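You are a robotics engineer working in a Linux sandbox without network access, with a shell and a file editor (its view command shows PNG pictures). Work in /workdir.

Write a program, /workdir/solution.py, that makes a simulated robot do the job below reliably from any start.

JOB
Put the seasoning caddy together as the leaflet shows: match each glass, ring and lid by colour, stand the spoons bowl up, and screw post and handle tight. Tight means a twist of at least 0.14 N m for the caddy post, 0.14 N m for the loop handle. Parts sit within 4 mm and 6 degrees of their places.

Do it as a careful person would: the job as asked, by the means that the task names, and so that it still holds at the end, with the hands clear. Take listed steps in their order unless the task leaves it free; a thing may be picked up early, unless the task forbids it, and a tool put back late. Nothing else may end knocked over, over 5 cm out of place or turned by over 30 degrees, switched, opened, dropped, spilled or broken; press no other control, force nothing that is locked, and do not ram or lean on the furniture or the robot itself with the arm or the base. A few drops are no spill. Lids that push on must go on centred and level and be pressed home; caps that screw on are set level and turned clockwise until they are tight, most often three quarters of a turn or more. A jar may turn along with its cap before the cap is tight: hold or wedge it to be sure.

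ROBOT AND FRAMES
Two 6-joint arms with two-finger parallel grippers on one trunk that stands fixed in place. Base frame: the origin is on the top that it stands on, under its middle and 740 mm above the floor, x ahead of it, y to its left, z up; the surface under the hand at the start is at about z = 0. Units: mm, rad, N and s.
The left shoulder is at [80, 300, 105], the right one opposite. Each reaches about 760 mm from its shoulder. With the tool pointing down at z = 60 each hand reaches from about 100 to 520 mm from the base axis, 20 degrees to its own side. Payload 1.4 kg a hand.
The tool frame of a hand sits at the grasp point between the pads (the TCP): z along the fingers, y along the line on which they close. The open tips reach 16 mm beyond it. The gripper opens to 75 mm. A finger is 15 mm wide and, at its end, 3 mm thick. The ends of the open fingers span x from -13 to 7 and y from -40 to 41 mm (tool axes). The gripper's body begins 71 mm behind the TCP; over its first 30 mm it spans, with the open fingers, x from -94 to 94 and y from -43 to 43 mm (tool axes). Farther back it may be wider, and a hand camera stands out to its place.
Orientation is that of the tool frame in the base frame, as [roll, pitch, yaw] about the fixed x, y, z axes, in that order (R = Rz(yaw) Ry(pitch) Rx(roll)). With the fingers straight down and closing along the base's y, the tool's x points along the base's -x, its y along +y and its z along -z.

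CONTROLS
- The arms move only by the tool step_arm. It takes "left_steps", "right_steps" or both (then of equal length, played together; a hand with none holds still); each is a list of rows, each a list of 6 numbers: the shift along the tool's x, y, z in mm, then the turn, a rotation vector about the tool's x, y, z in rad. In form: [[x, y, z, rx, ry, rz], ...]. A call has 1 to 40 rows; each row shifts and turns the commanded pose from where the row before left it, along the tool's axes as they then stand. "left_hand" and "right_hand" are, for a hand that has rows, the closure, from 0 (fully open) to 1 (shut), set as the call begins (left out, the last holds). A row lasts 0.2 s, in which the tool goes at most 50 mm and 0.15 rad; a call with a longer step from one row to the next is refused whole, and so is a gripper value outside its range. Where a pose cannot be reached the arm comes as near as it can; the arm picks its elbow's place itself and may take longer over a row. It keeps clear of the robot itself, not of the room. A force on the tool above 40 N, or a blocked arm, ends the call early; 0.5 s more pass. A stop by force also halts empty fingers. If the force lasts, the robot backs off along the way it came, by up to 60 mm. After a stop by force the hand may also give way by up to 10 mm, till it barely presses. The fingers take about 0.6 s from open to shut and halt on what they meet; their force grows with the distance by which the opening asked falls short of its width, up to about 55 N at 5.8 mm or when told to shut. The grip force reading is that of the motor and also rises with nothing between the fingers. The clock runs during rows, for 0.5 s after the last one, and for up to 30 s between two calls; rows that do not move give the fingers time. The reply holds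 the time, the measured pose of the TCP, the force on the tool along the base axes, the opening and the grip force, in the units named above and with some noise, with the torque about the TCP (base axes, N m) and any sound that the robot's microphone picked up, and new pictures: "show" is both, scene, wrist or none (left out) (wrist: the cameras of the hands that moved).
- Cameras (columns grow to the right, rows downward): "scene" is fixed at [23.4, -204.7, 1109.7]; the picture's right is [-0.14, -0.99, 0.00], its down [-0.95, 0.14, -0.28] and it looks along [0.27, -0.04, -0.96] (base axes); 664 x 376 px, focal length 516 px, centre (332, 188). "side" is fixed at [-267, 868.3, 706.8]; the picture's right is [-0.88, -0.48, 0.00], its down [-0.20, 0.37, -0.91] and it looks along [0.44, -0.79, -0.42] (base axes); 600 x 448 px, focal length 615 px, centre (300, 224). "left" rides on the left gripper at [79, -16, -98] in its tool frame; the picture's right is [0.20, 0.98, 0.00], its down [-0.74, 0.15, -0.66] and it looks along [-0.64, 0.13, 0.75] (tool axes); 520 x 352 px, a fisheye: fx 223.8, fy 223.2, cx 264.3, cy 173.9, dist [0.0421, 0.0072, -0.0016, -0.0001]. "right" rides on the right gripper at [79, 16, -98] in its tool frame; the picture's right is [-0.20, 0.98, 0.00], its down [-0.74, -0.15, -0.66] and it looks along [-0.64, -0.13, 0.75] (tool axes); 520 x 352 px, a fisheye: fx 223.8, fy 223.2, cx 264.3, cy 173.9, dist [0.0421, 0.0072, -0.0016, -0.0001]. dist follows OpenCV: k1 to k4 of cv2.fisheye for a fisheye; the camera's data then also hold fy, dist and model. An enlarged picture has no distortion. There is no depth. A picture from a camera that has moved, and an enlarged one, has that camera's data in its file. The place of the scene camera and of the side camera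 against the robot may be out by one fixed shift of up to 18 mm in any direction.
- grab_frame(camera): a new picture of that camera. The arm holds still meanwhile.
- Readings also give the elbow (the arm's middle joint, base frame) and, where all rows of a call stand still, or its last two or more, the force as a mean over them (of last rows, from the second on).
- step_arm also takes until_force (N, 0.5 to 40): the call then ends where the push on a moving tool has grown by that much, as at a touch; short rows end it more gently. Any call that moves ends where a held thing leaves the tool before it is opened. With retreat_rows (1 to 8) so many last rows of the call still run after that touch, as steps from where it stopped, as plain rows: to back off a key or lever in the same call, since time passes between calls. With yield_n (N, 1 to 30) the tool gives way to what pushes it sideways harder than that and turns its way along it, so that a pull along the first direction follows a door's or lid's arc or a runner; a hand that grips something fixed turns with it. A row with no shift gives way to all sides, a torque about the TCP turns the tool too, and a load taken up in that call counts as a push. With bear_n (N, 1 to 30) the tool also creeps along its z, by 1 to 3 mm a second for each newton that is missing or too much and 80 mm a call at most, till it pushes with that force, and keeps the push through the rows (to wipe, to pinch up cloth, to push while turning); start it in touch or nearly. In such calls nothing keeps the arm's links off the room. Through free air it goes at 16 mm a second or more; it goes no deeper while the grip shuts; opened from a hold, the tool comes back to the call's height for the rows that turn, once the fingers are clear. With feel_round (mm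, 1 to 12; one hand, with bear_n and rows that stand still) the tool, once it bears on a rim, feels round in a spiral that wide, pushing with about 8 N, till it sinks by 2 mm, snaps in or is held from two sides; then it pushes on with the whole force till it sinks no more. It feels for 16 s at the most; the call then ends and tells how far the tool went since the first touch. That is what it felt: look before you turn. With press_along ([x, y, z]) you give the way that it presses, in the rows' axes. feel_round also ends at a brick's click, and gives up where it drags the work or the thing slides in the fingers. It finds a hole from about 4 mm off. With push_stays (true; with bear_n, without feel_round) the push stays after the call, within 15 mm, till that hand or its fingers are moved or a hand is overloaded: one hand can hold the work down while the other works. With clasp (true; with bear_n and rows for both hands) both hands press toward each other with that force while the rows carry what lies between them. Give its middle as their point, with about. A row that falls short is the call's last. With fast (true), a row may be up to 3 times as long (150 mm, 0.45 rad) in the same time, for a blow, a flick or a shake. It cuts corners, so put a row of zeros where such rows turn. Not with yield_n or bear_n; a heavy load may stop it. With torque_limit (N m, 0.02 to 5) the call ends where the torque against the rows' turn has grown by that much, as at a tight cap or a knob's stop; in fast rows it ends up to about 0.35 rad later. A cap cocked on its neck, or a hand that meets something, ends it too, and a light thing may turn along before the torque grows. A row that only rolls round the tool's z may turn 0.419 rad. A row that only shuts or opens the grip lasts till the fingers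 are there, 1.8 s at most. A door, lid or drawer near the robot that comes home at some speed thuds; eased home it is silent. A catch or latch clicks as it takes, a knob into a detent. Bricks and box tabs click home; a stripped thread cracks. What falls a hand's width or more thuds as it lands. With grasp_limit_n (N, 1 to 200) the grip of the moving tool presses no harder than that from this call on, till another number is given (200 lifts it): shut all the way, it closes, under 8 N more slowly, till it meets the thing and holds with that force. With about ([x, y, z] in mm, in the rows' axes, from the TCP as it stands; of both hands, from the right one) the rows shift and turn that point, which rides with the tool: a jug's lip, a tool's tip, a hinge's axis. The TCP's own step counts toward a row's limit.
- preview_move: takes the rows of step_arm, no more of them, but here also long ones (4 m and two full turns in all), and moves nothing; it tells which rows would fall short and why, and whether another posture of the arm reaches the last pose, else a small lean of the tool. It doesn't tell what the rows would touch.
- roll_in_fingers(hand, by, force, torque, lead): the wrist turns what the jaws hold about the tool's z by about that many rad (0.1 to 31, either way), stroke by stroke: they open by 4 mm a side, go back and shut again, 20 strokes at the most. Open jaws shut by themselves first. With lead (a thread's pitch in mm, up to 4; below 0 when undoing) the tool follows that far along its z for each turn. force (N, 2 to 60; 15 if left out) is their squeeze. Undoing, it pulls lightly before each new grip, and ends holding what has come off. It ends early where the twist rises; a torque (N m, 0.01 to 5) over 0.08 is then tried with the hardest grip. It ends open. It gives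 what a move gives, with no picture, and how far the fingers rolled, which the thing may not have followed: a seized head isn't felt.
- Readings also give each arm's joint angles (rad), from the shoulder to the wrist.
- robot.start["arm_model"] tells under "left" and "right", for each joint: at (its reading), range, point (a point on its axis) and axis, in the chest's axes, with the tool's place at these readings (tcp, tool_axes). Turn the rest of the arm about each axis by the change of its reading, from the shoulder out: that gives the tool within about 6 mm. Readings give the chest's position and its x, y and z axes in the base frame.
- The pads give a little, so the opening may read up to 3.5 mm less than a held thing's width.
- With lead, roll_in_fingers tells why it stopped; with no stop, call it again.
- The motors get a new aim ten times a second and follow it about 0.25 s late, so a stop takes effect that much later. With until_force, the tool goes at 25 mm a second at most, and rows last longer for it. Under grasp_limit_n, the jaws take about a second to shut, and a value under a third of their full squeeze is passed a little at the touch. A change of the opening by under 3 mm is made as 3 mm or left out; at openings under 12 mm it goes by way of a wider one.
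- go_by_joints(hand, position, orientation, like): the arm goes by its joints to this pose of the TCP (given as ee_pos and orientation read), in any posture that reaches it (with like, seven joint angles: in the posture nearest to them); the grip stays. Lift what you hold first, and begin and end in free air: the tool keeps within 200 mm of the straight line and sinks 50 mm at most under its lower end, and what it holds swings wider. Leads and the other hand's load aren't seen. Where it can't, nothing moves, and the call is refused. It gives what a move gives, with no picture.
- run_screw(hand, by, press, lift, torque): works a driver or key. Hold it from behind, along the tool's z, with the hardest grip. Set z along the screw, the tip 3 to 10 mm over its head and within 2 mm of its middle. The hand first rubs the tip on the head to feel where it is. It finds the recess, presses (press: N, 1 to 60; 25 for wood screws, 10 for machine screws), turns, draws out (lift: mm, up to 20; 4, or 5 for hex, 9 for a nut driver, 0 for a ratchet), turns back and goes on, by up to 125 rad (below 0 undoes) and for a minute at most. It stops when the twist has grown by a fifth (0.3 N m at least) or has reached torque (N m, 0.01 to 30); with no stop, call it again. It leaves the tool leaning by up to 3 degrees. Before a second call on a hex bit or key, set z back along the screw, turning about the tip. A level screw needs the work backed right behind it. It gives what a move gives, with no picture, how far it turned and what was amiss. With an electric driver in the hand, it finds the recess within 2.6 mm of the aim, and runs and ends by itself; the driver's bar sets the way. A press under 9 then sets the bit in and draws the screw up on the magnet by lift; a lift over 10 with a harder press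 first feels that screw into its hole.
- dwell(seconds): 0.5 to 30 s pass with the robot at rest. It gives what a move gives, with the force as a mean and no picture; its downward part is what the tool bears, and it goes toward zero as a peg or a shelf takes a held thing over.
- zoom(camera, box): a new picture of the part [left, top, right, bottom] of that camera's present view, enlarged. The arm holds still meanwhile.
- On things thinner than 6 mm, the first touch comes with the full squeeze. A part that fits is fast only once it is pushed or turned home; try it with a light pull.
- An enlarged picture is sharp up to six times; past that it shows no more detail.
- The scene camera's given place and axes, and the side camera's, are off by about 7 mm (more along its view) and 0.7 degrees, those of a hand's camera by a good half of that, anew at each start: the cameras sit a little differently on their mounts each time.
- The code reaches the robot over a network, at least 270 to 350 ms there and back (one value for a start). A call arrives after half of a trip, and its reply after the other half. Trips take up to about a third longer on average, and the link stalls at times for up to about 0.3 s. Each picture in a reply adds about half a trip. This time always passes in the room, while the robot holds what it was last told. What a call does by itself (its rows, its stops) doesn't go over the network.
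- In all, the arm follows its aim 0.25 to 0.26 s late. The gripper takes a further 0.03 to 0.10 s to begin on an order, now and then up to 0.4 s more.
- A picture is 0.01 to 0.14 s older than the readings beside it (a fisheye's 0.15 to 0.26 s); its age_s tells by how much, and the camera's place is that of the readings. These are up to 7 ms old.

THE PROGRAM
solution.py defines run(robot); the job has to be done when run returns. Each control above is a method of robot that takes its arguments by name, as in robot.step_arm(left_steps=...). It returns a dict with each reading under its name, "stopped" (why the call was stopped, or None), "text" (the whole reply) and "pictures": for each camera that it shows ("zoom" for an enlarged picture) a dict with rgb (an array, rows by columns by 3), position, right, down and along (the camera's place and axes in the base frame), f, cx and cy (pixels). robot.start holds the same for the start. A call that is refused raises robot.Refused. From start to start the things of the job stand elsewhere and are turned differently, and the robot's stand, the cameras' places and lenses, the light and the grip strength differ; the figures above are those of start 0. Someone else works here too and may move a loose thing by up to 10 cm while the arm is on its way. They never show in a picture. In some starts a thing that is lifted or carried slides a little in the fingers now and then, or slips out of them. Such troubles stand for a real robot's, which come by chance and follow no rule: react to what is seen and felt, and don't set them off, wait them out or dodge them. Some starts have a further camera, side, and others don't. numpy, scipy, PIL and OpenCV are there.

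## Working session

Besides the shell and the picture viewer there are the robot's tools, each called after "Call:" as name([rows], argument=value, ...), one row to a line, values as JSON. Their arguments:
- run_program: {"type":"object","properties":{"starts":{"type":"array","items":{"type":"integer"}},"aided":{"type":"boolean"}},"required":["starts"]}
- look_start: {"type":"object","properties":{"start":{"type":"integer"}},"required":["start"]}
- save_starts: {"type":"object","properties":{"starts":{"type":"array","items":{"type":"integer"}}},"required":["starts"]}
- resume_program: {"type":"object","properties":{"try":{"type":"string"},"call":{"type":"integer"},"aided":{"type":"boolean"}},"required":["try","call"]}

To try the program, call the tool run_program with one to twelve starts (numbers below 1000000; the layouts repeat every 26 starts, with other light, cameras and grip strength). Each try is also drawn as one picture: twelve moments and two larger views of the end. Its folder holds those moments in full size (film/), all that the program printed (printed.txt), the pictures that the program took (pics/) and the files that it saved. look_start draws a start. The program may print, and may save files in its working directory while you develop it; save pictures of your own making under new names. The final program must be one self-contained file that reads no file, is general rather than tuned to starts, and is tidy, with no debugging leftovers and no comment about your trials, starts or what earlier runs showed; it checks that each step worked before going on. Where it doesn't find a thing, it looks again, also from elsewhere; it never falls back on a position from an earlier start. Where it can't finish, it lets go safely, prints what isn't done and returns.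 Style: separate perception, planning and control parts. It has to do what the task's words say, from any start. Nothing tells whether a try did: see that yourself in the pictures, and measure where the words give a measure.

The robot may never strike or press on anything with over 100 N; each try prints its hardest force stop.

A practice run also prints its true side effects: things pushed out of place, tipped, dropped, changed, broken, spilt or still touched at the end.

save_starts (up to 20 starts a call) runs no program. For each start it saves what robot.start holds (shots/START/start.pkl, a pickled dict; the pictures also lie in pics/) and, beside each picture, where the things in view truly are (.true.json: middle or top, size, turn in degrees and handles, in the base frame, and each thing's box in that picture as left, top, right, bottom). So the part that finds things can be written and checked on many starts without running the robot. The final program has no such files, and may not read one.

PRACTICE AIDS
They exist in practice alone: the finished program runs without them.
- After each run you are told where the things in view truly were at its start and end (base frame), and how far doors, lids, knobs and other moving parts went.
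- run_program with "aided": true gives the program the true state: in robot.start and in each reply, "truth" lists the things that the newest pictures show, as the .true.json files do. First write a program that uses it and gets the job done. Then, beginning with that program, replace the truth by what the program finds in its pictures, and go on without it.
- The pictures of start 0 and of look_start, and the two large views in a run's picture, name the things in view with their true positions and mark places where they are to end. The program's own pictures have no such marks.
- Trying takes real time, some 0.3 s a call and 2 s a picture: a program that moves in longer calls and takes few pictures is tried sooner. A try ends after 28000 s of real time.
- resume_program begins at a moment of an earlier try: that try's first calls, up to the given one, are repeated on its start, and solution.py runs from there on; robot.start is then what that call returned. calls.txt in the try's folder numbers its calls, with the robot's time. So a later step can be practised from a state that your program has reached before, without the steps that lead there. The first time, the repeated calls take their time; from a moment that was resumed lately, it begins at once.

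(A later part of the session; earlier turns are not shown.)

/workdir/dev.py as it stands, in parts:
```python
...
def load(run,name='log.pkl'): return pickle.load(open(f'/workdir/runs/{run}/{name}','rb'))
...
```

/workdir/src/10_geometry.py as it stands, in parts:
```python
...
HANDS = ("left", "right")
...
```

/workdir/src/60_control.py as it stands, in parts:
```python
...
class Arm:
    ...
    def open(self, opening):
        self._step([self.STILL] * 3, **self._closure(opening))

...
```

```bash
cd /workdir && cat src/40_world.py
```

```text
# ======================================================================================
# Perception: the joint estimate of things, arms and cameras
# ======================================================================================

def spread(across, up=None, slant=0.0, yaw=None):
    """Covariance of a pose from its scatter sideways, along z, in slant and about z."""
    up, yaw = across if up is None else up, slant if yaw is None else yaw
    return np.diag(np.square([across, across, up, slant, slant, yaw]) + 1e-10)


def read_pose(reply, hand):
    pose = shift(*reply[f"{hand}_ee_pos"])
    pose[:3, :3] = Rotation.from_euler("xyz", reply[f"{hand}_orientation"]).as_matrix()
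    return pose


def picture_pose(picture):
    pose = shift(*picture["position"])
    axes = np.array([picture["right"], picture["down"], picture["along"]], float).T
    pose[:3, :3] = Rotation.from_matrix(axes).as_matrix()
    return pose


class Body:
    """Anything with an uncertain pose relative to a parent (None: the base frame)."""

    def __init__(self, name, shape=None, parent=None, local=np.eye(4)):
        self.name, self.shape, self.parent, self.local = name, shape, parent, local
        self.slot = None

    @property
    def pose(self):
        return self.local if self.parent is None else self.parent.pose @ self.local

    def sensitivity(self, size):
        """How the pose, in its own axes, depends on the errors of the whole estimate."""
        matrix = np.zeros((6, size))
        if self.parent is not None:
            matrix = adjoint(inverse(self.local)) @ self.parent.sensitivity(size)
        if self.slot is not None:
            matrix[:, self.slot] += np.eye(6)
        return matrix

    def correct(self, error):
        self.local = self.local @ twist(error)


class Tool:
    """A hand's true pose: its reading, corrected for joint offsets and for sag under weight."""

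    OFFSET_SPREAD = np.array([1.5, 1.8, 2.0, 1.8, 1.5, 1.5]) * DEG
    SAG_SPREAD = np.array([0.01, 0.2, 0.35, 0.7, 0.6, 0.6]) * DEG

    def __init__(self, hand, reading):
        self.kinematics, self.reading = KINEMATICS[hand], reading
        self.errors, self.payload, self.slot = np.zeros(12), 0.0, None
        self.joints_at_last_look = self.kinematics.joints(reading)

    def _deviation(self, joints):
        return self.errors[:6] + self.errors[6:] * self.kinematics.weight_torques(joints, self.payload)

    @property
    def pose(self):
        joints = self.kinematics.joints(self.reading)
        return self.kinematics.tool(joints + self._deviation(joints))

    def reading_for(self, pose):
        """What the arm reads when the tool truly is at this pose."""
        joints = self.kinematics.joints(pose)
        return self.kinematics.tool(joints - self._deviation(joints - self._deviation(joints)))

    def sensitivity(self, size):
        joints = self.kinematics.joints(self.reading)
        points, directions, tool = self.kinematics.axes(joints + self._deviation(joints))
        jacobian = np.c_[np.cross(directions, tool[:3, 3] - points) @ tool[:3, :3],
                         directions @ tool[:3, :3]].T
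        matrix = np.zeros((6, size))
        matrix[:, self.slot] = np.c_[
            jacobian, jacobian * self.kinematics.weight_torques(joints, self.payload)]
        return matrix

    def correct(self, error):
        self.errors = self.errors + error


class Estimate:
    """Extended Kalman filter over the errors of all tools, cameras and things."""

    MODEL_ERROR = spread(0.1, slant=0.15 * DEG)

    def __init__(self):
        self.members, self.covariance = [], np.zeros((0, 0))

    def add(self, member, covariance):
        size = len(self.covariance)
        member.slot = slice(size, size + len(covariance))
        self.covariance = np.pad(self.covariance, (0, len(covariance)))
        self.covariance[member.slot, member.slot] = covariance
        self.members.append(member)
        return member

    def loosen(self, member, covariance):
        self.covariance[member.slot, member.slot] += covariance

    def put(self, body, parent, local, covariance):
        """Forgets what was known of a body's pose and starts anew."""
        body.parent, body.local = parent, local
        self.covariance[body.slot, :] = self.covariance[:, body.slot] = 0
        self.loosen(body, covariance)

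    def hand_over(self, body, parent):
        """Lets a body ride on another parent from now on, where it is."""
        local, matrix = self.relative(body, parent)
        change = np.eye(len(self.covariance))
        change[body.slot] = matrix
        self.covariance = change @ self.covariance @ change.T
        body.parent, body.local = parent, local

    def relative(self, body, other):
        """A body's pose in the axes of another, and how it depends on the errors."""
        size = len(self.covariance)
        if other is None:
            return body.pose, body.sensitivity(size)
        pose = inverse(other.pose) @ body.pose
        return pose, body.sensitivity(size) - adjoint(inverse(pose)) @ other.sensitivity(size)

    def expect(self, body, other):
        """A body's pose in the axes of another, and its covariance."""
        pose, matrix = self.relative(body, other)
        return pose, matrix @ self.covariance @ matrix.T + self.MODEL_ERROR

    def _weigh(self, body, other, fit, covariance):
        """Best step from the expected pose, its covariance, and how likely the fit was."""
        offset = step_between(self.relative(body, other)[0], fit.pose)
        pull = fit.pull + fit.information @ offset
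        after = np.linalg.inv(np.linalg.inv(covariance) + fit.information)
        volume = np.linalg.slogdet(np.eye(6) + covariance @ fit.information)[1]
        return after @ pull, after, 0.5 * (pull @ after @ pull - volume)

    def likelihood(self, body, other, fit, extra):
        """Log-likelihood of a fit if the relative pose were less certain by extra."""
        return self._weigh(body, other, fit, self.expect(body, other)[1] + extra)[2]

    def take_in(self, body, other, fit):
        expected, covariance = self.expect(body, other)
        step, after, _ = self._weigh(body, other, fit, covariance)
        gain = self.covariance @ self.relative(body, other)[1].T @ np.linalg.inv(covariance)
        errors = gain @ step
        for member in self.members:
            member.correct(errors[member.slot])
        self.covariance = self.covariance - gain @ (covariance - after) @ gain.T
        self.covariance = (self.covariance + self.covariance.T) / 2


ON_TABLE = spread(1.0, 0.0, 0.0, 1.5 * DEG)


class Thing(Body):
    """A thing of the job. play is how it can shift on its parent when it is disturbed;
    period is the turn about z after which it looks the same (0: it is round)."""

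    def __init__(self, name, shape, period=0.0, mass=0.0, quality=0.45):
        super().__init__(name, shape)
        self.period, self.mass, self.quality = period, mass, quality
        self.play, self.found = ON_TABLE, False

    def rest_poses(self):
        return [turn("z", yaw) for yaw in np.arange(0, max(self.period, 1e-3), 10 * DEG)]

    def chain(self):
        """This thing and all things that it rests on."""
        return [self] + (self.parent.chain() if isinstance(self.parent, Thing) else [])


class World:
    """Looks with the cameras and keeps the estimate of where everything is."""

    WORK_AREA = (30, 640, -760, 580)
    DISTURBANCES = ((0.0, 0.0), (1.5, -4.0), (6.0, -8.0))

    def __init__(self, robot):
        self.robot, self.estimate = robot, Estimate()
        self.tools, self.cameras, self.mounts, self.lenses, self.tones = {}, {}, {}, {}, {}
        self.openings = {hand: robot.start[f"{hand}_opening"] for hand in HANDS}
        for name in (*HANDS, "scene"):
            picture = robot.start["pictures"][name]
            self.lenses[name], self.tones[name] = Lens.of(picture), table_tone(picture["rgb"])
            if name == "scene":
                camera = Body(name, None, None, picture_pose(picture))
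                self.cameras[name] = self.estimate.add(camera, spread(14, 18, 0.7 * DEG))
                continue
            tool = self.tools[name] = self.estimate.add(
                Tool(name, read_pose(robot.start, name)),
                np.diag(np.r_[Tool.OFFSET_SPREAD, Tool.SAG_SPREAD]**2))
            self.mounts[name] = inverse(tool.reading) @ picture_pose(picture)
            self.cameras[name] = self.estimate.add(Body(name, None, tool, self.mounts[name]),
                                                   spread(3.5, slant=0.35 * DEG))
        self.things = []
        self.foot = self._new("foot", FOOT)
        self.frame = self._new("ring frame", FRAME, 2 * math.pi, 0.1)
        self.rack = self._new("spoon rack", RACK, math.pi)
        self.stand = self._new("stand", STAND, math.pi)
        self.leaflet = self._new("leaflet", LEAFLET, math.pi, quality=0.25)
        self.lids = {name: self._new(f"{name} lid", lid_shape(colour), 0, 0.02, 0.5)
                     for name, colour in COLOURS.items()}
        self.glasses = {name: self._new(f"{name} glass", glass_shape(colour), 0, 0.15, 0.35)
                        for name, colour in COLOURS.items()}
        self.post = self._new("post", POST, 0, 0.1, 0.4)
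        self.handle = self._new("loop handle", HANDLE, math.pi, 0.06, 0.4)
        self.spoons = [self._new(f"spoon {k + 1}", SPOON, math.pi, 0.01, 0.35) for k in range(4)]

    def _new(self, *details, **more):
        self.things.append(self.estimate.add(Thing(*details, **more), spread(0)))
        return self.things[-1]

    def put(self, thing, parent, local, covariance, play):
        self.estimate.put(thing, parent, local, covariance)
        thing.play, thing.found = play, True

    # ---- pictures ---------------------------------------------------------------------

    def _view(self, name, picture):
        if name in HANDS:
            tool = self.tools[name]
            tool.reading = picture_pose(picture) @ inverse(self.mounts[name])
            joints = tool.kinematics.joints(tool.reading)
            travel = np.minimum(np.abs(joints - tool.joints_at_last_look), 1.0)
            tool.joints_at_last_look = joints
            drift = (0.025 * DEG)**2 + (0.15 * DEG)**2 * travel
            self.estimate.loosen(tool, np.diag(np.r_[drift, np.zeros(6)]))
        return View(picture["rgb"], Lens.of(picture), table_tone(picture["rgb"], self.tones[name]))

    def wide_view(self, hand):
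        return self._view(hand, self.robot.grab_frame(camera=hand)["pictures"][hand])

    def close_view(self, hand, bodies):
        """An enlarged picture that takes in the bodies wherever they may well be."""
        lens, pixels = self.lenses[hand], []
        for body in bodies:
            pose, covariance = self.estimate.expect(body, self.cameras[hand])
            slack = 10 + 2.5 * math.sqrt(np.trace(covariance[:3, :3]))
            points = apply(pose, body.shape.points)
            pixels += [lens.project(points + slack * np.array(way)) for way in
                       ((1, 0, 0), (-1, 0, 0), (0, 1, 0), (0, -1, 0))]
        pixels = np.clip(np.vstack(pixels), 0, lens.size)
        middle = (pixels.min(axis=0) + pixels.max(axis=0)) / 2
        half = np.clip(np.ptp(pixels, axis=0).max() / 2, 85, 150)
        middle = np.clip(middle, half, lens.size - half)
        area = [int(value) for value in (*(middle - half), *(middle + half))]
        return self._view(hand, self.robot.zoom(camera=hand, box=area)["pictures"]["zoom"])

    def scene_view(self, area):
        """The scene camera's picture, made sharper over an area by enlarged tiles."""
        picture = self.robot.grab_frame(camera="scene")["pictures"]["scene"]
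        lens, camera = Lens.of(picture), self.cameras["scene"].pose
        factor = int(np.clip(round(camera[2, 3] / lens.focal[0] / 1.1), 2, 4))
        mosaic = cv2.resize(picture["rgb"], None, fx=factor, fy=factor, interpolation=cv2.INTER_CUBIC)
        sharp = Lens(lens.focal * factor, lens.centre * factor, lens.size * factor)
        places = np.mgrid[area[0]:area[1]:30, area[2]:area[3]:30, 0:1].reshape(3, -1).T
        pixels = lens.project(apply(inverse(camera), places))
        pixels, tile = pixels[lens.shows(pixels)], lens.size // factor
        origin = pixels.min(axis=0).astype(int) if len(pixels) else 0
        for cell in np.unique((pixels - origin) // tile, axis=0):
            corner = np.minimum(origin + cell * tile, lens.size - tile)
            zoom = self.robot.zoom(camera="scene", box=[int(v) for v in (*corner, *(corner + tile))])
            paste_tile(mosaic, sharp, zoom["pictures"]["zoom"])
        return View(mosaic, sharp, table_tone(picture["rgb"]))

    def _others(self, name, body):
        """All that may hide the body or stand behind it, in the camera's axes."""
        to_camera = inverse(self.cameras[name].pose)
        others = [(thing.shape, to_camera @ thing.pose) for thing in self.things
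                  if thing.found and thing is not body]
        if name in HANDS:
            tool = inverse(self.cameras[name].local)
            others += [(fingers_shape(self.openings[name]), tool), (PALM, tool)]
        return others

    # ---- measuring --------------------------------------------------------------------

    def calibrate_camera(self, hand):
        """Finds how the hand's camera sits on its mount from the outline of the fingers."""
        camera = self.cameras[hand]
        fingers = Body("fingers", fingers_shape(self.openings[hand]), self.tools[hand])
        view = self.close_view(hand, [fingers])
        pose, covariance = self.estimate.expect(fingers, camera)
        fit = fit_shape(view, fingers.shape, pose, covariance, [(PALM, pose)])
        if fit.quality > 0.3:
            self.estimate.take_in(fingers, camera, fit)
        return fit.quality > 0.3

    def _disturbance(self, name, thing):
        """Covariance that a unit disturbance of the arm and the things adds to a view."""
        matrix = self.estimate.relative(thing, self.cameras[name])[1]
        loose = [(member, member.play) for member in thing.chain()]
        if name in HANDS and thing.chain()[-1].parent is not self.tools[name]:
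            loose.append((self.tools[name], np.diag([(0.06 * DEG)**2] * 6 + [0] * 6)))
        return loose, sum(matrix[:, m.slot] @ play @ matrix[:, m.slot].T for m, play in loose)

    def measure(self, name, view, thing):
        """Fits a thing near where it is expected; tells whether it is there."""
        camera, others = self.cameras[name], self._others(name, thing)
        pose, covariance = self.estimate.expect(thing, camera)
        loose, extra = self._disturbance(name, thing)
        fit = fit_shape(view, thing.shape, pose, covariance + 0.8**2 * extra, others)
        if fit.quality < thing.quality + 0.25:
            wider = fit_shape(view, thing.shape, pose, covariance + 5**2 * extra, others)
            fit = wider if wider.quality > fit.quality + 0.05 else fit
        if fit.quality < thing.quality:
            return False
        size = max(self.DISTURBANCES, key=lambda case: case[1] + self.estimate.likelihood(
            thing, camera, fit, case[0]**2 * extra))[0]
        for member, play in loose:
            self.estimate.loosen(member, size**2 * play)
        self.estimate.take_in(thing, camera, fit)
        return True

    def look(self, hand, *things):
        """Takes one picture and tells for each thing whether it is where it was expected."""
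        view = self.close_view(hand, things)
        return [self.measure(hand, view, thing) for thing in things]

    def search(self, name, view, thing, area):
        """Seeks a thing that stands on the table anywhere in an area."""
        camera, others = self.cameras[name], self._others(name, thing)
        best, place = Fit(None), None
        for candidate in colour_candidates(view, camera.pose, thing.shape, thing.rest_poses(), area, 5):
            if any(other.found and other is not thing and not other.parent and other.shape.distance(
                    apply(inverse(other.pose) @ candidate, [thing.shape.centre * [1, 1, 0] + [0, 0, 9]]))[0] < 5
                   for other in self.things):
                continue
            pose = inverse(camera.pose) @ candidate
            sight = np.r_[unit(inverse(pose)[:3, 3]) * norm(pose[:3, 3]) * 0.015, 0, 0, 0]
            covariance = np.outer(sight, sight) + spread(
                max(5, thing.shape.radius / 12), 1, 0.7 * DEG, 6 * DEG if thing.period else 0)
            fit = fit_shape(view, thing.shape, pose, covariance, others)
            if fit.quality > best.quality:
                best, place = fit, candidate
            if best.quality > thing.quality + 0.35:
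                break
        if best.quality < thing.quality:
            return False
        self.put(thing, None, place, spread(60, 0.15, 0.1 * DEG, 0.5 if thing.period else 0), ON_TABLE)
        self.estimate.take_in(thing, camera, best)
        return True

    def survey(self):
        """Finds what it can of the things not yet found in the scene camera's picture."""
        view = self.scene_view(self.WORK_AREA)
        for thing in (self.foot, self.frame, self.rack, self.stand, self.leaflet,
                      *self.lids.values(), *self.glasses.values()):
            if not thing.found:
                self.search("scene", view, thing, self.WORK_AREA)
        return view
```

```bash
cd /workdir && cat src/50_plan.py src/60_control.py src/70_job.py
```

```text
# ======================================================================================
# Planning: clearance, grasps and routes
# ======================================================================================

GRIP_POINT = np.array([1.0, 0.0, 13.0])
JOINT_MARGIN = 2.5 * DEG
ROBOT_PARTS = [
    (Shape(Lathe([(0, 0, HAND), (55, 0, HAND), (55, 60, HAND), (32, 60, HAND), (32, 600, HAND),
                  (0, 600, HAND)])), np.eye(4)),
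    *((Shape(Lathe([(0, 0, HAND), (62, 0, HAND), (62, 170, HAND), (0, 170, HAND)])),
       shift(*KINEMATICS[hand].base[:2])) for hand in HANDS)]


def hand_spheres(opening):
    """Centres (tool axes) and radii of spheres that fill the fingers, palm, wrist and camera."""
    spheres, table = [], np.array(FINGER[::-1], float)
    for z in (14.5, 10, 5, -1, -8, -16, -25, -34, -43, -52):
        near, far, thick, thin = (np.interp(z, table[:, 0], column) for column in table.T[1:])
        for share in np.linspace(0, 1, 2 + int((near - far) / 11)):
            radius = (thick + share * (thin - thick)) / 2
            x = near - radius + share * (far - near + 2 * radius)
            spheres += [(x, side * (opening / 2 + radius), z, radius) for side in (-1, 1)]
    spheres += [(x, y, -71, 12) for x in np.linspace(-84, -2, 6) for y in np.linspace(-33, 33, 5)]
    spheres += [(x, side * (opening / 2 + 16), -60, 9) for x in np.linspace(-84, 0, 6)
                for side in (-1, 1)]
    spheres += [(-44, 0, z, 36) for z in (-105, -135, -165)] + [(-82, 0, -98, 20)]
    spheres += [(x, 0, -112, 14) for x in (5, 25, 45, 62)] + [(85, y, -105, 21) for y in (-16, 16)]
    spheres = np.array(spheres, float)
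    return spheres[:, :3], spheres[:, 3]


def gaps(centres, radii, obstacles, enough=40.0):
    """For each row of spheres, the least gap to the obstacles and the table, up to enough."""
    gap = np.minimum(centres[..., 2] - radii, enough)
    radii = np.broadcast_to(radii, gap.shape)
    for shape, pose in obstacles:
        near = norm(centres - apply(pose, shape.centre)) < shape.radius + radii + enough
        if near.any():
            distance = shape.distance(apply(inverse(pose), centres[near])) - radii[near]
            gap[near] = np.minimum(gap[near], distance)
    return gap.min(axis=-1)


def heading_of(pose):
    return math.atan2(-pose[0, 1], pose[1, 1])


def grip_pose(place, heading, tilt):
    """Tool pose that has the finger ends at a place."""
    return shift(*place) @ attitude(heading, tilt) @ shift(*-GRIP_POINT)


@dataclass
class Grip:
    """A way to take a part: at which height on its axis, how wide it is there, and, unless
    it is round, along which direction of its own the hand heads."""
    height: float
    width: float
    direction: float = None
    penalty: float = 0.0


@dataclass
class Seat:
    """Where a part belongs: its place on a base, how far it goes in, and what to look at."""
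    base: Thing
    place: tuple
    depth: float
    landmarks: tuple
    keeps_yaw: bool = False

    @property
    def position(self):
        return apply(self.base.pose, self.place)


@dataclass
class Transfer:
    """How one hand is to take a part and to hold it over its seat."""
    hand: str
    grip: Grip
    tilt: float
    pick_heading: float
    place_heading: float
    cost: float = field(default=0.0)


class Planner:
    """Judges tool poses by reach and clearance in the world as it is estimated."""

    TILTS = np.arange(0, 56, 5) * DEG

    def __init__(self, world):
        self.world = world

    def obstacles(self, *without):
        """All that stands about, apart from things in a hand."""
        return ROBOT_PARTS + [
            (thing.shape, thing.pose) for thing in self.world.things
            if thing.found and thing not in without and thing.chain()[-1].parent is None]

    def joints(self, hand, poses):
        """Joint angles as the arm would read them."""
        return KINEMATICS[hand].joints(poses) - self.world.tools[hand].errors[:6]

    def reach(self, hand, poses):
        return KINEMATICS[hand].margin(self.joints(hand, poses))

    def clearance(self, hand, poses, opening, obstacles, load=None):
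        """Least gap of hand, forearm and load (a thing in the hand) at each of the tool poses."""
        centres, radii = hand_spheres(opening)
        if load is not None:
            centres = np.vstack([centres, apply(load.local, load.shape.points[::2])])
            radii = np.r_[radii, np.full(len(centres) - len(radii), 2.0)]
        links = KINEMATICS[hand].links(KINEMATICS[hand].joints(poses))
        elbow, wrist, knuckle = (links[k][..., :3, 3] for k in (2, 3, 4))
        arm = np.stack([wrist + share * (elbow - wrist) for share in (0, 0.2, 0.4)]
                       + [(knuckle + wrist) / 2, knuckle + 0.5 * links[3][..., :3, 0] * 90], axis=-2)
        return gaps(np.concatenate([apply(poses, centres), arm], axis=-2),
                    np.r_[radii, [42] * 5], obstacles)

    def costs(self, hand, place, headings, opening, lifts, obstacles, own):
        """Cost of each tilt (rows) and heading (columns) for gripping at a place and rising by
        the lifts. own are the obstacles that the open fingers may pass closely."""
        poses = grip_pose(place, headings[None], self.TILTS[:, None])
        poses = shift(z=np.array(lifts, float))[:, None, None] @ poses
        reach = self.reach(hand, poses).min(axis=0)
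        usable, gap = reach > JOINT_MARGIN, np.zeros(reach.shape)
        if usable.any():
            gap[usable] = np.minimum(
                self.clearance(hand, poses[:, usable], opening, obstacles).min(axis=0),
                self.clearance(hand, poses[0, usable], opening + 30, own) + 4)
        swing = wrap(headings - KINEMATICS[hand].bearing(place))
        cost = (30 / np.maximum(gap, 0.1) + 8 * DEG / np.maximum(reach, 1e-3) + 0.5 * swing**2
                + 4 * (self.TILTS[:, None] - 15 * DEG)**2)
        return np.where(usable & (gap > 1.0), cost, np.inf)

    def headings(self, hand, place, part=None, grip=None):
        if grip is None or grip.direction is None:
            return KINEMATICS[hand].bearing(place) + np.arange(-100, 101, 10) * DEG
        return yaw_of(part.pose) + grip.direction + np.array([0, math.pi])

    def transfers(self, part, grips, seat, hands=HANDS):
        """The best way for each hand and grip to bring a part to its seat, cheapest first."""
        obstacles, found = self.obstacles(part), []
        for hand, grip in itertools.product(hands, grips):
            source = apply(part.pose, [0, 0, grip.height])
            target = seat.position + [0, 0, grip.height]
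            pick_headings = self.headings(hand, source, part, grip)
            place_headings = pick_headings if seat.keeps_yaw else self.headings(hand, target)
            pick = self.costs(hand, source, pick_headings, pick_opening(grip), (0, 20, 45, 70),
                              obstacles, [(part.shape, part.pose)])
            if not np.isfinite(pick).any():
                continue
            place = self.costs(hand, target, place_headings, release_opening(grip),
                               np.linspace(0, max(seat.depth + 22, 45), 4), obstacles, [])
            total = pick[:, :, None] + place[:, None, :]
            if seat.keeps_yaw:
                total = total + np.where(np.eye(len(pick_headings)), 0, np.inf)
            tilt, first, second = np.unravel_index(total.argmin(), total.shape)
            if np.isfinite(total.min()):
                found.append(Transfer(hand, grip, self.TILTS[tilt], pick_headings[first],
                                      place_headings[second], total.min() + grip.penalty))
        return sorted(found, key=lambda transfer: transfer.cost)

    def within_limits(self, hand, poses):
        """The poses, with the wrist swung out as far as its limits demand."""
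        kinematics, offsets = KINEMATICS[hand], self.world.tools[hand].errors[:6]
        joints = np.clip(self.joints(hand, poses), kinematics.LOW + 1.2 * JOINT_MARGIN,
                         kinematics.HIGH - 1.2 * JOINT_MARGIN)
        return kinematics.tool(joints + offsets)

    def _sweep(self, hand, start, end, height, radius):
        """Poses that rise from start, swing round the arm's base at a height, no farther out
        than radius, and come down to end."""
        kinematics, corners = KINEMATICS[hand], []
        for pose in (start, end):
            bearing = kinematics.bearing(pose[:3, 3])
            corners.append([bearing, norm(pose[:2, 3] - kinematics.base[:2]), pose[2, 3],
                            bearing + wrap(heading_of(pose) - bearing)])
        (bearing_a, out_a, z_a, heading_a), (bearing_b, out_b, z_b, heading_b) = corners
        high_a, high_b, stops = max(z_a, height), max(z_b, height), []
        for share, out, z in ((0, out_a, z_a), (0, out_a, min(high_a, z_a + 30)),
                              (0, min(out_a, radius), high_a), (1, min(out_b, radius), high_b),
                              (1, out_b, min(high_b, z_b + 30)), (1, out_b, z_b)):
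            stops.append([share, out, z])
        stops = np.array(stops)
        swing = abs(bearing_b - bearing_a) * max(out_a, out_b) + 200 * abs(heading_b - heading_a)
        tilting = step_between(start, turn("z", heading_a - heading_b) @ end) * [0, 0, 0, 1, 1, 1]
        length = np.r_[0, np.cumsum(norm(np.diff(stops, axis=0) * [swing + 200 * norm(tilting), 1, 1]))]
        along = np.unique(np.r_[np.linspace(0, length[-1], 2 + int(length[-1] / 15)), length])
        share, out, z = (np.interp(along, length, column) for column in stops.T)
        bearing = bearing_a + share * (bearing_b - bearing_a)
        poses = turn("z", share * (heading_b - heading_a)) @ start @ twist(np.outer(share, tilting))
        poses[:, :3, 3] = np.c_[kinematics.base[0] + out * np.cos(bearing),
                                kinematics.base[1] + out * np.sin(bearing), z]
        return poses, np.minimum(along, length[-1] - along)

    def route(self, hand, start, end, load=None, level=False, wanted=25.0):
        """The lowest path that keeps well clear. With level, the load stays upright."""
        obstacles, opening = self.obstacles(), self.world.openings[hand]
        at_ends = self.clearance(hand, np.array([start, end]), opening, obstacles, load).min()
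        best, best_lack = None, np.inf
        lowest = min(start[2, 3], end[2, 3])
        for height, radius in itertools.product(np.arange(lowest, 340, 20), (700, 420, 330)):
            poses, from_ends = self._sweep(hand, start, end, height, radius)
            if not level:
                poses[1:-1] = self.within_limits(hand, poses[1:-1])
            if self.reach(hand, poses).min() < min(1 * DEG, self.reach(hand, poses[[0, -1]]).min()):
                continue
            gap = self.clearance(hand, poses, opening, obstacles, load)
            lack = (np.minimum(wanted, at_ends - 1 + 0.3 * from_ends) - gap).max()
            if lack <= 0:
                return poses
            if lack < best_lack:
                best, best_lack = poses, lack
        if best_lack > 0.6 * wanted:
            raise Trouble(f"no clear way for the {hand} arm")
        return best

    def parking(self, hand):
        side = -KINEMATICS[hand].sign
        return shift(60, 600 * side, 230) @ attitude(side * math.pi / 2, 25 * DEG)


def pick_opening(grip):
    return min(75.0, grip.width + 22)


def release_opening(grip):
    return min(75.0, max(grip.width + 9, 16))


# ======================================================================================
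# Control
# ======================================================================================

class Arm:
    """Drives one arm. Poses given to it are true ones; command is the pose, as read, at which
    the arm would come to rest if friction and contact let it."""

    FRICTION_BAND = np.array([0.2, 0.5, 0.45, 0.3, 0.3, 0.3]) * DEG
    STILL = [0.0] * 6

    def __init__(self, robot, world, hand):
        self.robot, self.world, self.hand = robot, world, hand
        self.tool, self.reply = world.tools[hand], robot.start
        self.command, self.load = self.tool.reading, None

    @property
    def pose(self):
        return self.tool.pose

    @property
    def opening(self):
        return self.reply[f"{self.hand}_opening"]

    @property
    def force(self):
        return np.array(self.reply.get(f"{self.hand}_mean force") or self.reply[f"{self.hand}_contact_force"])

    @property
    def twist_torque(self):
        """Torque against a clockwise turn about the vertical."""
        return self.reply[f"{self.hand}_wrist_torque"][2]

    def _step(self, rows, **options):
        self.reply = self.robot.step_arm(**{f"{self.hand}_steps": rows}, **options)
        self.tool.reading = read_pose(self.reply, self.hand)
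        self.world.openings[self.hand] = self.opening
        return self.reply["stopped"]

    def _drive(self, readings, still=0, may_stop=False, **options):
        """Sends the rows that lead through these poses as read."""
        rows = []
        for reading in readings:
            step = step_between(self.command, reading)
            count = max(1, math.ceil(max(norm(step[:3]) / 48, norm(step[3:]) / 0.145)))
            start = self.command
            for share in np.arange(1, count + 1) / count:
                pose = start @ twist(step * share)
                rows.append([float(value) for value in step_between(self.command, pose)])
                self.command = pose
        rows += [self.STILL] * still
        for first in range(0, len(rows), 40):
            stopped = self._step(rows[first:first + 40], **options)
            if stopped:
                self.command = self.tool.reading
                if may_stop:
                    return stopped
                raise Trouble(f"the {self.hand} arm was stopped: {stopped}")
        return None

    def _closure(self, opening):
        return {} if opening is None else {f"{self.hand}_hand": float(np.clip(1 - opening / 75, 0, 1))}

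    def _timed(self, poses, speed):
        """Readings, one for each row, along a path that starts and ends gently."""
        path = [self.command] + [self.tool.reading_for(pose) for pose in poses]
        steps = np.array([step_between(a, b) for a, b in zip(path, path[1:])])
        rows_needed = np.r_[0, np.cumsum(np.maximum(norm(steps[:, :3]), 300 * norm(steps[:, 3:]))
                                         / (0.2 * speed) + 1e-9)]
        count = math.ceil(1.3 * rows_needed[-1] + 1)
        clock = np.arange(1, count + 1) / count
        progress = clock - 0.5 * np.sin(2 * math.pi * clock) / (2 * math.pi)
        places = np.interp(progress * rows_needed[-1], rows_needed, np.arange(len(path)))
        index = np.minimum(places.astype(int), len(steps) - 1)
        return [path[k] @ twist(steps[k] * (place - k)) for k, place in zip(index, places)]

    def follow(self, poses, speed=150.0, opening=None, **options):
        """Moves along true poses at about this speed (mm/s)."""
        return self._drive(self._timed(poses, speed), **self._closure(opening), **options)

    def move(self, pose, speed=80.0, **options):
        return self.follow([pose], speed, **options)

    def forget_lag(self):
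        """In free air: takes the reading for the command if the two have drifted apart."""
        lag = step_between(self.command, self.tool.reading)
        if norm(lag[:3]) > 12 or norm(lag[3:]) > 3 * DEG:
            self.command = self.tool.reading

    def settle(self, pose, tolerance=0.8, tries=4):
        """Goes to a nearby pose exactly. A dying tremor of the joints takes out their friction."""
        kinematics = self.tool.kinematics
        for _ in range(tries):
            aim = self.tool.reading_for(pose)
            joints = kinematics.joints(aim)
            tremor = [kinematics.tool(joints + 2.4 * (1 - k / 12) * (-1)**k * self.FRICTION_BAND)
                      for k in range(12)]
            self._drive(self._timed([pose], 60.0) + tremor + [aim])
            error = self.tool.reading[:3, 3] - aim[:3, 3]
            self.command = blend(self.command, self.tool.reading, 0.9 if norm(error) > 2.5 else 0.5)
            if norm(error[:2]) < tolerance and abs(error[2]) < 2 * tolerance:
                break

    def open(self, opening):
        self._step([self.STILL] * 3, **self._closure(opening))

    def close(self, force):
        """Shuts the fingers with this force and gives the width between them."""
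        self._step([self.STILL] * 6, grasp_limit_n=force, **self._closure(0))
        return self.opening

    def feel_in(self, force, width):
        """Presses straight down and feels round for the hole."""
        down = [float(value) for value in -self.command[2, :3]]
        self._step([self.STILL] * 5, bear_n=force, feel_round=width, press_along=down)
        self.command = shift(z=-max(self.force[2], 0)) @ self.tool.reading


# ======================================================================================
# The job
# ======================================================================================

class Job:
    def __init__(self, robot):
        self.robot, self.world = robot, World(robot)
        self.planner = Planner(self.world)
        self.arms = {hand: Arm(robot, self.world, hand) for hand in HANDS}

    def clear_view(self):
        """Lifts both hands from where they start and swings them out of the scene camera's view."""
        for hand, arm in self.arms.items():
            start = arm.pose
            raised = shift(z=30) @ start
            high = shift(*start[:2, 3], 230) @ attitude(heading_of(start), 25 * DEG)
            arm.follow([raised, *self.planner.route(hand, self.planner.within_limits(hand, high),
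                                                    self.planner.parking(hand))])
            self.world.calibrate_camera(hand)
```

```bash
cd /workdir && cat devhooks.py dev.py build.py exp/s1.py mont.py; cat runs/008_start1/printed.txt; ls runs/008_start1 shots/1 shots/1/pics; cat shots/1/pics/*scene*.true.json | head -c 5000
```

```text
# ---------------- dev hooks (not part of the final program) ----------------
import pickle, time, os, sys, traceback
np.set_printoptions(precision=2, suppress=True, linewidth=200)
class DevRobot:
    def __init__(s, robot): s.r=robot; s.start=robot.start; s.Refused=robot.Refused; s.n=0; s.truth={}; s.last=robot.start; s.clock=0
    def __getattr__(s, name):
        f=getattr(s.r,name)
        def call(**kw):
            s.n+=1; r=f(**kw); s.last=r; s.clock=r.get('clock',s.clock)
            if r.get('stopped'): print(f'   [{s.n}] STOPPED', r['stopped'])
            for k in r:
                if 'sound' in k or 'heard' in k or 'micro' in k: print(f'   [{s.n}] SOUND',k,r[k])
            s.note(r)
            return r
        return call
    def note(s,r):
        if 'truth' in r and r.get('pictures'): s.truth=r['truth']
DEV={}
def dev_overlay(view,items,others):
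    im=view.rgb.copy()
    for shape,pose in items:
        e=visible_edges(view.lens,shape,pose,[o for o in others if o[0] is not shape],5)
        if not len(e.points): continue
        o,w=match_edges(view,e,1.3)
        for p,ww,oo in zip(e.pixels,w,o): cv2.circle(im,tuple(int(v) for v in p*16-8),11,(255,0,255) if ww>.06 and abs(oo)<1.3 else (0,0,0),-1,cv2.LINE_AA,4)
    return im
def dev_truth(thing):
    alias={'red glass':'chilli','white glass':'sugar','yellow glass':'fish','green glass':'vinegar'}
    n=alias.get(thing.name,thing.name.split()[0] if 'spoon ' in thing.name and 'rack' not in thing.name else thing.name)
    ts=[t for t in DEV['robot'].truth if n in t['name']]
    if not ts: return ''
    half={'foot':40,'ring frame':26,'post':32,'loop handle':39}.get(thing.name,38 if 'glass' in thing.name else 14.5 if 'lid' in thing.name else 57.5)
    c=apply(thing.pose,[0,0,half]);t=min(ts,key=lambda t:norm(c-t['centre']))
    return f"true {t['centre']} yaw {t['yaw']} tilt {t['tilt']} est-true {c-t['centre']}"
_fit_shape=fit_shape
def fit_shape(view,shape,expected,cov,scene):
    f=_fit_shape(view,shape,expected,cov,scene);DEV.setdefault('fits',[]).append((f,expected,cov,scene,shape));return f
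def dev_wrap(name):
    orig=getattr(World,name)
    def wrapped(self,cam,view,thing,*a):
        DEV['fits']=[];before=thing.pose;t0=time.time();ok=orig(self,cam,view,thing,*a);n=DEV['robot'].n
        if DEV['fits']:
            f,exp,cov,scene,shape=max(DEV['fits'],key=lambda x:x[0].quality);d=step_between(exp,f.pose)
            print(f"   [{n}] {name} {cam} {thing.name}: {'ok' if ok else 'NO'} q",' '.join('%.2f'%x[0].quality for x in DEV['fits']),'d',(thing.pose[:3,:3]@d[:3]).round(1),(d[3:]/DEG).round(1),'m%.0f'%(d@np.linalg.solve(cov,d)),'slant %.1f'%(slant_of(thing.pose)/DEG),dev_truth(thing))
            if DEV.get('view') is not view: DEV['view']=view;DEV['im']=view.rgb.copy()
            v=View.__new__(View);v.__dict__=dict(view.__dict__,rgb=DEV['im']);DEV['im']=dev_overlay(v,[(shape,f.pose)],scene)
            cv2.imwrite(f'v{n:04d}.jpg',DEV['im'][::-1,::-1,::-1] if cam in HANDS else DEV['im'][...,::-1],[1,88])
            DEV.setdefault('cases',[]).append(dict(n=n,name=thing.name,cam=cam,ok=ok,lens=vars(view.lens),table=view.table,exp=exp,cov=cov,pose=f.pose,q=f.quality,opening=self.openings.get(cam),mount=self.cameras[cam].local,
                camera=self.cameras[cam].pose,reading=self.tools[cam].reading if cam in HANDS else None,poses={t.name:t.pose for t in self.things if t.found},truth=DEV['robot'].truth))
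        else: print(f"   [{n}] {name} {cam} {thing.name}: no candidates")
        return ok
    setattr(World,name,wrapped)
dev_wrap('measure');dev_wrap('search')
class DevPickler(pickle.Pickler):
    def persistent_id(s,o):
        if isinstance(o,DevRobot): return ('robot',)
        if isinstance(o,type) and o.__name__ in globals() and globals()[o.__name__] is o: return ('class',o.__name__)
        if isinstance(o,Shape): return ('shape',[t.name for t in DEV['job'].world.things if t.shape is o][0])
        if isinstance(o,dict) and 'pictures' in o: return ('reply',{k:v for k,v in o.items() if k!='pictures'})
class DevUnpickler(pickle.Unpickler):
    def persistent_load(s,p):
        if p[0]=='robot': return DEV['robot']
        if p[0]=='class': return globals()[p[1]]
        if p[0]=='reply': return p[1]
        if 'fresh' not in DEV: DEV['fresh']=World(type('R',(),{'start':DEV['start0']})())
        return [t.shape for t in DEV['fresh'].things if t.name==p[1]][0]
def checkpoint(label):
    r=DEV['robot'];print(f'== checkpoint {label} at call {r.n}, clock {r.clock}, real {time.time()-DEV["t0"]:.0f}')
    with open(f'ck_{r.n:04d}.pkl','wb') as f:
        pickle.dump((r.n,DEV['start0']),f);DevPickler(f).dump(DEV['job'])
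def dev_begin(robot):
    DEV.clear();DEV['robot']=r=DevRobot(robot);DEV['t0']=time.time();DEV['start0']=robot.start
    if RESUME:
        import io,base64,zlib
        f=io.BytesIO(zlib.decompress(base64.b64decode(RESUME)));r.n,DEV['start0']=pickle.load(f);DEV['job']=DevUnpickler(f).load()
    else: DEV['job']=Job(r)
    return DEV['job']
def dev_end():
    pickle.dump(DEV.get('cases',[]),open('cases.pkl','wb'));print('real time %.0f'%(time.time()-DEV['t0']))
import pickle,glob,time,sys,json
from mont import mont
def loadsrc(g,upto='99'):
    for f in sorted(glob.glob('/workdir/src/*.py')):
        if f.split('/')[-1][:2]<=upto: exec(compile(open(f).read(),f,'exec'),g)
def load(run,name='log.pkl'): return pickle.load(open(f'/workdir/runs/{run}/{name}','rb'))
loadsrc(globals())
np.set_printoptions(precision=2, suppress=True, linewidth=170)
def truth(r,name): return [t for t in r['truth'] if name in t['name']]
def overlay(view,items,scene=(),scale=1,flip=False):
    im=cv2.resize(view.rgb,None,fx=scale,fy=scale,interpolation=cv2.INTER_CUBIC)
    for shape,pose in items:
        e=visible_edges(view.lens,shape,pose,[s for s in scene if s[0] is not shape])
        if not len(e.points): continue
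        o,w=match_edges(view,e,1.3)
        for p,ww,oo in zip(e.pixels,w,o): cv2.circle(im,tuple((p*scale*16-8).astype(int)),12,(255,0,255) if ww>.06 and abs(oo)<1.2 else (0,0,0),-1,cv2.LINE_AA,4)
    return im[::-1,::-1].copy() if flip else im
def mkview(p): return View(p['rgb'],Lens.of(p),table_tone(p['rgb']))
from scipy.spatial import cKDTree
def bundle(items,make,g,free,rounds=5,tol=2.5):
    """items: dicts view,pose,prior(cov),exp(pose),scene,arg"""
    for rd in range(rounds):
        acc={};ng=len(free);H=np.eye(ng)*.05;B=np.zeros(ng);back=[];res=[];t=max(1.3,tol*.75**rd)
        for it in items:
            v=it['view'];sh=make(g,it.get('arg'));e=visible_edges(v.lens,sh,it['pose'],it['scene'],3)
            s,w=match_edges(v,e,t);J=np.c_[edge_motion(v.lens,e,it['pose']),np.ones(len(s))];G=[]
            def disp(sh2):
                e2=visible_edges(v.lens,sh2,it['pose'],it['scene'],1.)
                d,j=cKDTree(np.c_[e2.pixels,e2.normals*6]).query(np.c_[e.pixels,e.normals*6])
                return np.where(d<2.5,((e2.pixels[j]-e.pixels)*(e.normals+e2.normals[j])/2).sum(1),np.nan)
            d0=disp(sh)
            for k in free: G.append((disp(make({**g,k:g[k]+.15},it.get('arg')))-d0)/.15)
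            G=np.array(G).T;ok=np.isfinite(G).all(1);G=np.nan_to_num(G)
            w=w*ok/(1+(s/(.7*t))**2)/.5**2/4
            P=np.zeros((7,7));P[:6,:6]=np.linalg.inv(it['prior']);P[6,6]=1/.2**2
            a=acc.setdefault(it.get('group',id(it)),[P,0,-P@np.r_[step_between(it['exp'],it['pose']),0]])
            a[0]=a[0]+J.T@(J*w[:,None]);a[1]=a[1]+J.T@(G*w[:,None]);a[2]=a[2]+J.T@(w*s);H+=G.T@(G*w[:,None]);B+=G.T@(w*s);res.append(s[w>.03])
        for a in acc.values(): a[0]=np.linalg.inv(a[0]);H-=a[1].T@a[0]@a[1];B-=a[1].T@a[0]@a[2]
        back=[acc[it.get('group',id(it))] for it in items]
        d=np.linalg.solve(H,B);g={**g,**{k:g[k]+x for k,x in zip(free,d)}}
        for it,(Hj,JG,Js) in zip(items,back): it['pose']=it['pose']@twist((Hj@(Js-JG@d))[:6])
        print('med res %.2f'%np.median(np.abs(np.concatenate(res))),' '.join(f'{k}={g[k]:.2f}({x:.2f})' for k,x in zip(free,np.sqrt(np.diag(np.linalg.inv(H))))))
    return g
"""python3 build.py final | dev [exp file] [checkpoint file]"""
import sys,glob,base64,zlib
s=''.join(open(f).read() for f in sorted(glob.glob('/workdir/src/*.py')))
if sys.argv[1]=='dev':
    s+=open('/workdir/devhooks.py').read()
    ck=[a for a in sys.argv[2:] if a.endswith('.pkl')]
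    s+='RESUME=%r\n'%(base64.b64encode(zlib.compress(open(ck[0],'rb').read())).decode() if ck else None)
    s+=open(([a for a in sys.argv[2:] if a.endswith('.py')]+['/workdir/exp/full.py'])[0]).read()
open('/workdir/solution.py','w').write(s);compile(s,'solution.py','exec');print(len(s.splitlines()),'lines')
def run(robot):
    job=dev_begin(robot)
    try:
        job.clear_view()
        for f in DEV['fits']: print('fingers',f[0].quality,step_between(f[1],f[0].pose))
        v=job.world.survey()
        pickle.dump(dict(rgb=v.rgb,lens=vars(v.lens),table=v.table,start=robot.start),open('mosaic.pkl','wb'))
    finally: dev_end()
import sys
from PIL import Image
def mont(files, out, cols=2, scale=1.0):
    ims=[Image.open(f).convert('RGB') if isinstance(f,str) else Image.fromarray(f) for f in files]
    ims=[i.resize((int(i.width*scale),int(i.height*scale)),Image.LANCZOS) if scale!=1 else i for i in ims]
    w=max(i.width for i in ims);h=max(i.height for i in ims)
    rows=(len(ims)+cols-1)//cols
    M=Image.new('RGB',(w*cols,h*rows))
    for k,i in enumerate(ims): M.paste(i,((k%cols)*w,(k//cols)*h))
    M.save(out)
if __name__=='__main__':
    mont(sys.argv[4:],sys.argv[1],int(sys.argv[2]),float(sys.argv[3]))
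fingers 0.926829268292683 [-4.31 -0.37 -3.58 -0.   -0.01  0.  ]
fingers 0.8680555555555556 [ 3.69 -2.59 -3.44  0.   -0.01  0.  ]
   [11] search scene foot: ok q 0.88 d [-5.8  1.8  1.6] [ 0.4  0.2 -0. ] m1 slant 0.0 true [256.0, -143.0, 40.0] yaw -59.0 tilt 0 est-true [-34.55  16.13   0.  ]
   [11] search scene ring frame: ok q 0.88 d [ 0.3 -1.6 -0.3] [-0.1 -0.1  2. ] m0 slant 0.0 true [351.0, 100.0, 26.0] yaw -89.0 tilt 0 est-true [-81.88  25.75  -0.  ]
   [11] search scene spoon rack: ok q 0.91 d [-9.  -5.1 -8.6] [-1.1  0.   1.4] m4 slant 0.0 
   [11] search scene stand: ok q 0.81 d [ -1.1 -12.8  28.1] [-0.4 -0.4 -3.3] m3 slant 0.1 
   [11] search scene leaflet: ok q 0.70 d [ 27.5  75.  -95. ] [ 0.3  1.7 -1.3] m31 slant 0.2 
   [11] search scene red lid: ok q 1.00 d [-0.7  3.   9.1] [-0.1 -0.   0. ] m0 slant 0.0 true [412.0, -450.0, 15.0] yaw -78.0 tilt 0 est-true [30.75 29.04 -0.5 ]
   [11] search scene white lid: ok q 1.00 d [2.4 3.1 9.3] [ 0.  0. -0.] m1 slant 0.0 true [286.0, -423.0, 15.0] yaw -79.0 tilt 0 est-true [31.43 12.27 -0.5 ]
   [11] search scene green lid: ok q 1.00 d [-0.5  1.2  1.9] [ 0.  0. -0.] m0 slant 0.0 true [82.0, -435.0, 15.0] yaw -122.0 tilt 0 est-true [ 36.65 -24.09  -0.5 ]
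   [11] search scene yellow lid: ok q 1.00 d [ 0.6  4.4 -2.5] [-0.6 -0.5  0. ] m2 slant 0.1 true [141.0, 183.0, 15.0] yaw -93.0 tilt 0 est-true [4756.27 2018.84   -0.49]
   [11] search scene red glass: no candidates
   [11] search scene white glass: NO q 0.10 0.14 0.13 0.05 0.11 d [ 9.8 -5.9 10. ] [0.  0.2 0. ] m8 slant 0.0 true [293.0, -324.0, 38.0] yaw -79.0 tilt 0 est-true [-293.  324.    0.]
   [11] search scene green glass: NO q 0.18 0.18 0.20 0.16 0.14 d [ 1.7 -7.1 -9.4] [ 0.3  0.1 -0. ] m5 slant 0.0 true [185.0, -329.0, 38.0] yaw -129.0 tilt 0 est-true [-185.  329.    0.]
   [11] search scene yellow glass: NO q 0.19 0.17 0.14 d [-9.9  8.3  7.8] [-0.1 -0.1 -0. ] m6 slant 0.0 true [121.0, 46.0, 38.0] yaw -123.0 tilt 0 est-true [-121.  -46.    0.]
real time 21
runs/008_start1:
calls.txt
cases.pkl
film
film.png
mosaic.pkl
pics
printed.txt
solution.py
v0011.jpg

shots/1:
pics
start.pkl

shots/1/pics:
000_left.json
000_left.png
000_left.true.json
000_right.json
000_right.png
000_right.true.json
000_scene.json
000_scene.png
000_scene.true.json
000_side.json
000_side.png
000_side.true.json
{"time_s": 0.0, "things": [{"name": "caddy foot", "centre": [256.0, -143.0, 40.0], "size": [174.0, 174.0, 80.0], "yaw": -59.0, "tilt": 0, "foot_top_z": [0.0, 80.0], "box": [276, 155, 329, 208]}, {"name": "chilli flakes glass", "centre": [396.0, -353.0, 38.0], "size": [55.0, 55.0, 76.0], "yaw": -106.0, "tilt": 0, "foot_top_z": [0.0, 76.0], "box": [367, 197, 386, 214]}, {"name": "red lid", "centre": [412.0, -450.0, 15.0], "size": [57.0, 57.0, 29.0], "yaw": -78.0, "tilt": 0, "foot_top_z": [0.0, 29.0], "box": [388, 218, 405, 235]}, {"name": "seasoning spoon", "centre": [283.0, -539.0, 63.0], "size": [22.0, 9.0, 115.0], "yaw": -89.0, "tilt": 0, "foot_top_z": [5.0, 120.0]}, {"name": "sugar glass",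 "centre": [293.0, -324.0, 38.0], "size": [55.0, 55.0, 76.0], "yaw": -79.0, "tilt": 0, "foot_top_z": [0.0, 76.0], "box": [337, 209, 354, 226]}, {"name": "white lid", "centre": [286.0, -423.0, 15.0], "size": [57.0, 57.0, 29.0], "yaw": -79.0, "tilt": 0, "foot_top_z": [0.0, 29.0], "box": [353, 235, 370, 252]}, {"name": "seasoning spoon", "centre": [343.0, -538.0, 63.0], "size": [22.0, 9.0, 115.0], "yaw": -89.0, "tilt": 0, "foot_top_z": [5.0, 120.0]}, {"name": "fish sauce glass", "centre": [121.0, 46.0, 38.0], "size": [55.0, 55.0, 76.0], "yaw": -123.0, "tilt": 0, "foot_top_z": [0.0, 76.0], "box": [223, 149, 244, 169]}, {"name": "yellow lid", "centre": [141.0, 183.0, 15.0], "size": [57.0, 57.0, 29.0], "yaw": -93.0, "tilt": 0, "foot_top_z": [0.0, 29.0], "box": [209, 117, 226, 134]}, {"name": "seasoning spoon", "centre": [403.0, -537.0, 63.0], "size": [22.0, 9.0, 115.0], "yaw": -89.0, "tilt": 0, "foot_top_z": [5.0, 120.0]}, {"name": "vinegar glass", "centre": [185.0, -329.0, 38.0], "size": [55.0, 55.0, 76.0], "yaw": -129.0, "tilt": 0, "foot_top_z": [0.0, 76.0], "box": [315, 237, 328, 248]}, {"name": "green lid", "centre": [82.0, -435.0, 15.0], "size": [57.0, 57.0, 29.0], "yaw": -122.0, "tilt": 0, "foot_top_z": [0.0, 29.0], "box": [305, 276, 323, 294]}, {"name": "seasoning spoon", "centre": [463.0, -537.0, 63.0], "size": [22.0, 9.0, 115.0], "yaw": -89.0, "tilt": 0, "foot_top_z": [5.0, 120.0]}, {"name": "ring frame", "centre": [351.0, 100.0, 26.0], "size": [149.0, 149.0, 52.0], "yaw": -89.0, "tilt": 0, "foot_top_z": [0.0, 52.0], "box": [258, 83, 305, 130]}, {"name": "caddy post", "centre": [305.0, 272.0, 44.0], "size": [22.0, 22.0, 64.0], "yaw": -74.0, "tilt": 0, "foot_top_z": [12.0, 76.0], "box": [235, 68, 245, 80]}, {"name": "loop handle", "centre": [397.0, 298.0, 51.0], "size":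 [61.0, 22.0, 78.0], "yaw": -74.0, "tilt": 0, "foot_top_z": [12.0, 90.0], "box": [249, 43, 264, 59]}]}
```

View /workdir/runs/008_start1/v0011.jpg

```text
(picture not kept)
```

```bash
cd /workdir && cut -c1-600 runs/008_start1/calls.txt; python3 - <<'E'
exec(open('dev.py').read())
m=load('008_start1','mosaic.pkl')
for h in HANDS: print(m['start'][h+'_ee_pos'],m['start'][h+'_orientation'])
p=m['start']['pictures']['scene'];print({k:v for k,v in p.items() if k!='rgb'})
E
```

```text
1 1.4 s step_arm
2 1.7 s zoom
3 3.5 s step_arm
4 3.9 s zoom
5 4.6 s grab_frame
6 5.1 s zoom
7 5.7 s zoom
8 6.3 s zoom
9 6.9 s zoom
10 7.4 s zoom
11 8.0 s zoom
[395.6, 295.8, 127.9] [-3.136, -0.025, -3.14]
[399.0, -295.5, 127.4] [3.134, -0.019, -3.142]
{'position': array([ 207.7, -351.9, 1448.5]), 'right': array([ 0.8, -0.6,  0. ]), 'down': array([-0.6 , -0.79, -0.13]), 'along': array([ 0.08,  0.1 , -0.99]), 'f': 436.9, 'cx': 332.0, 'cy': 188.0, 'age_s': 0.046}
```

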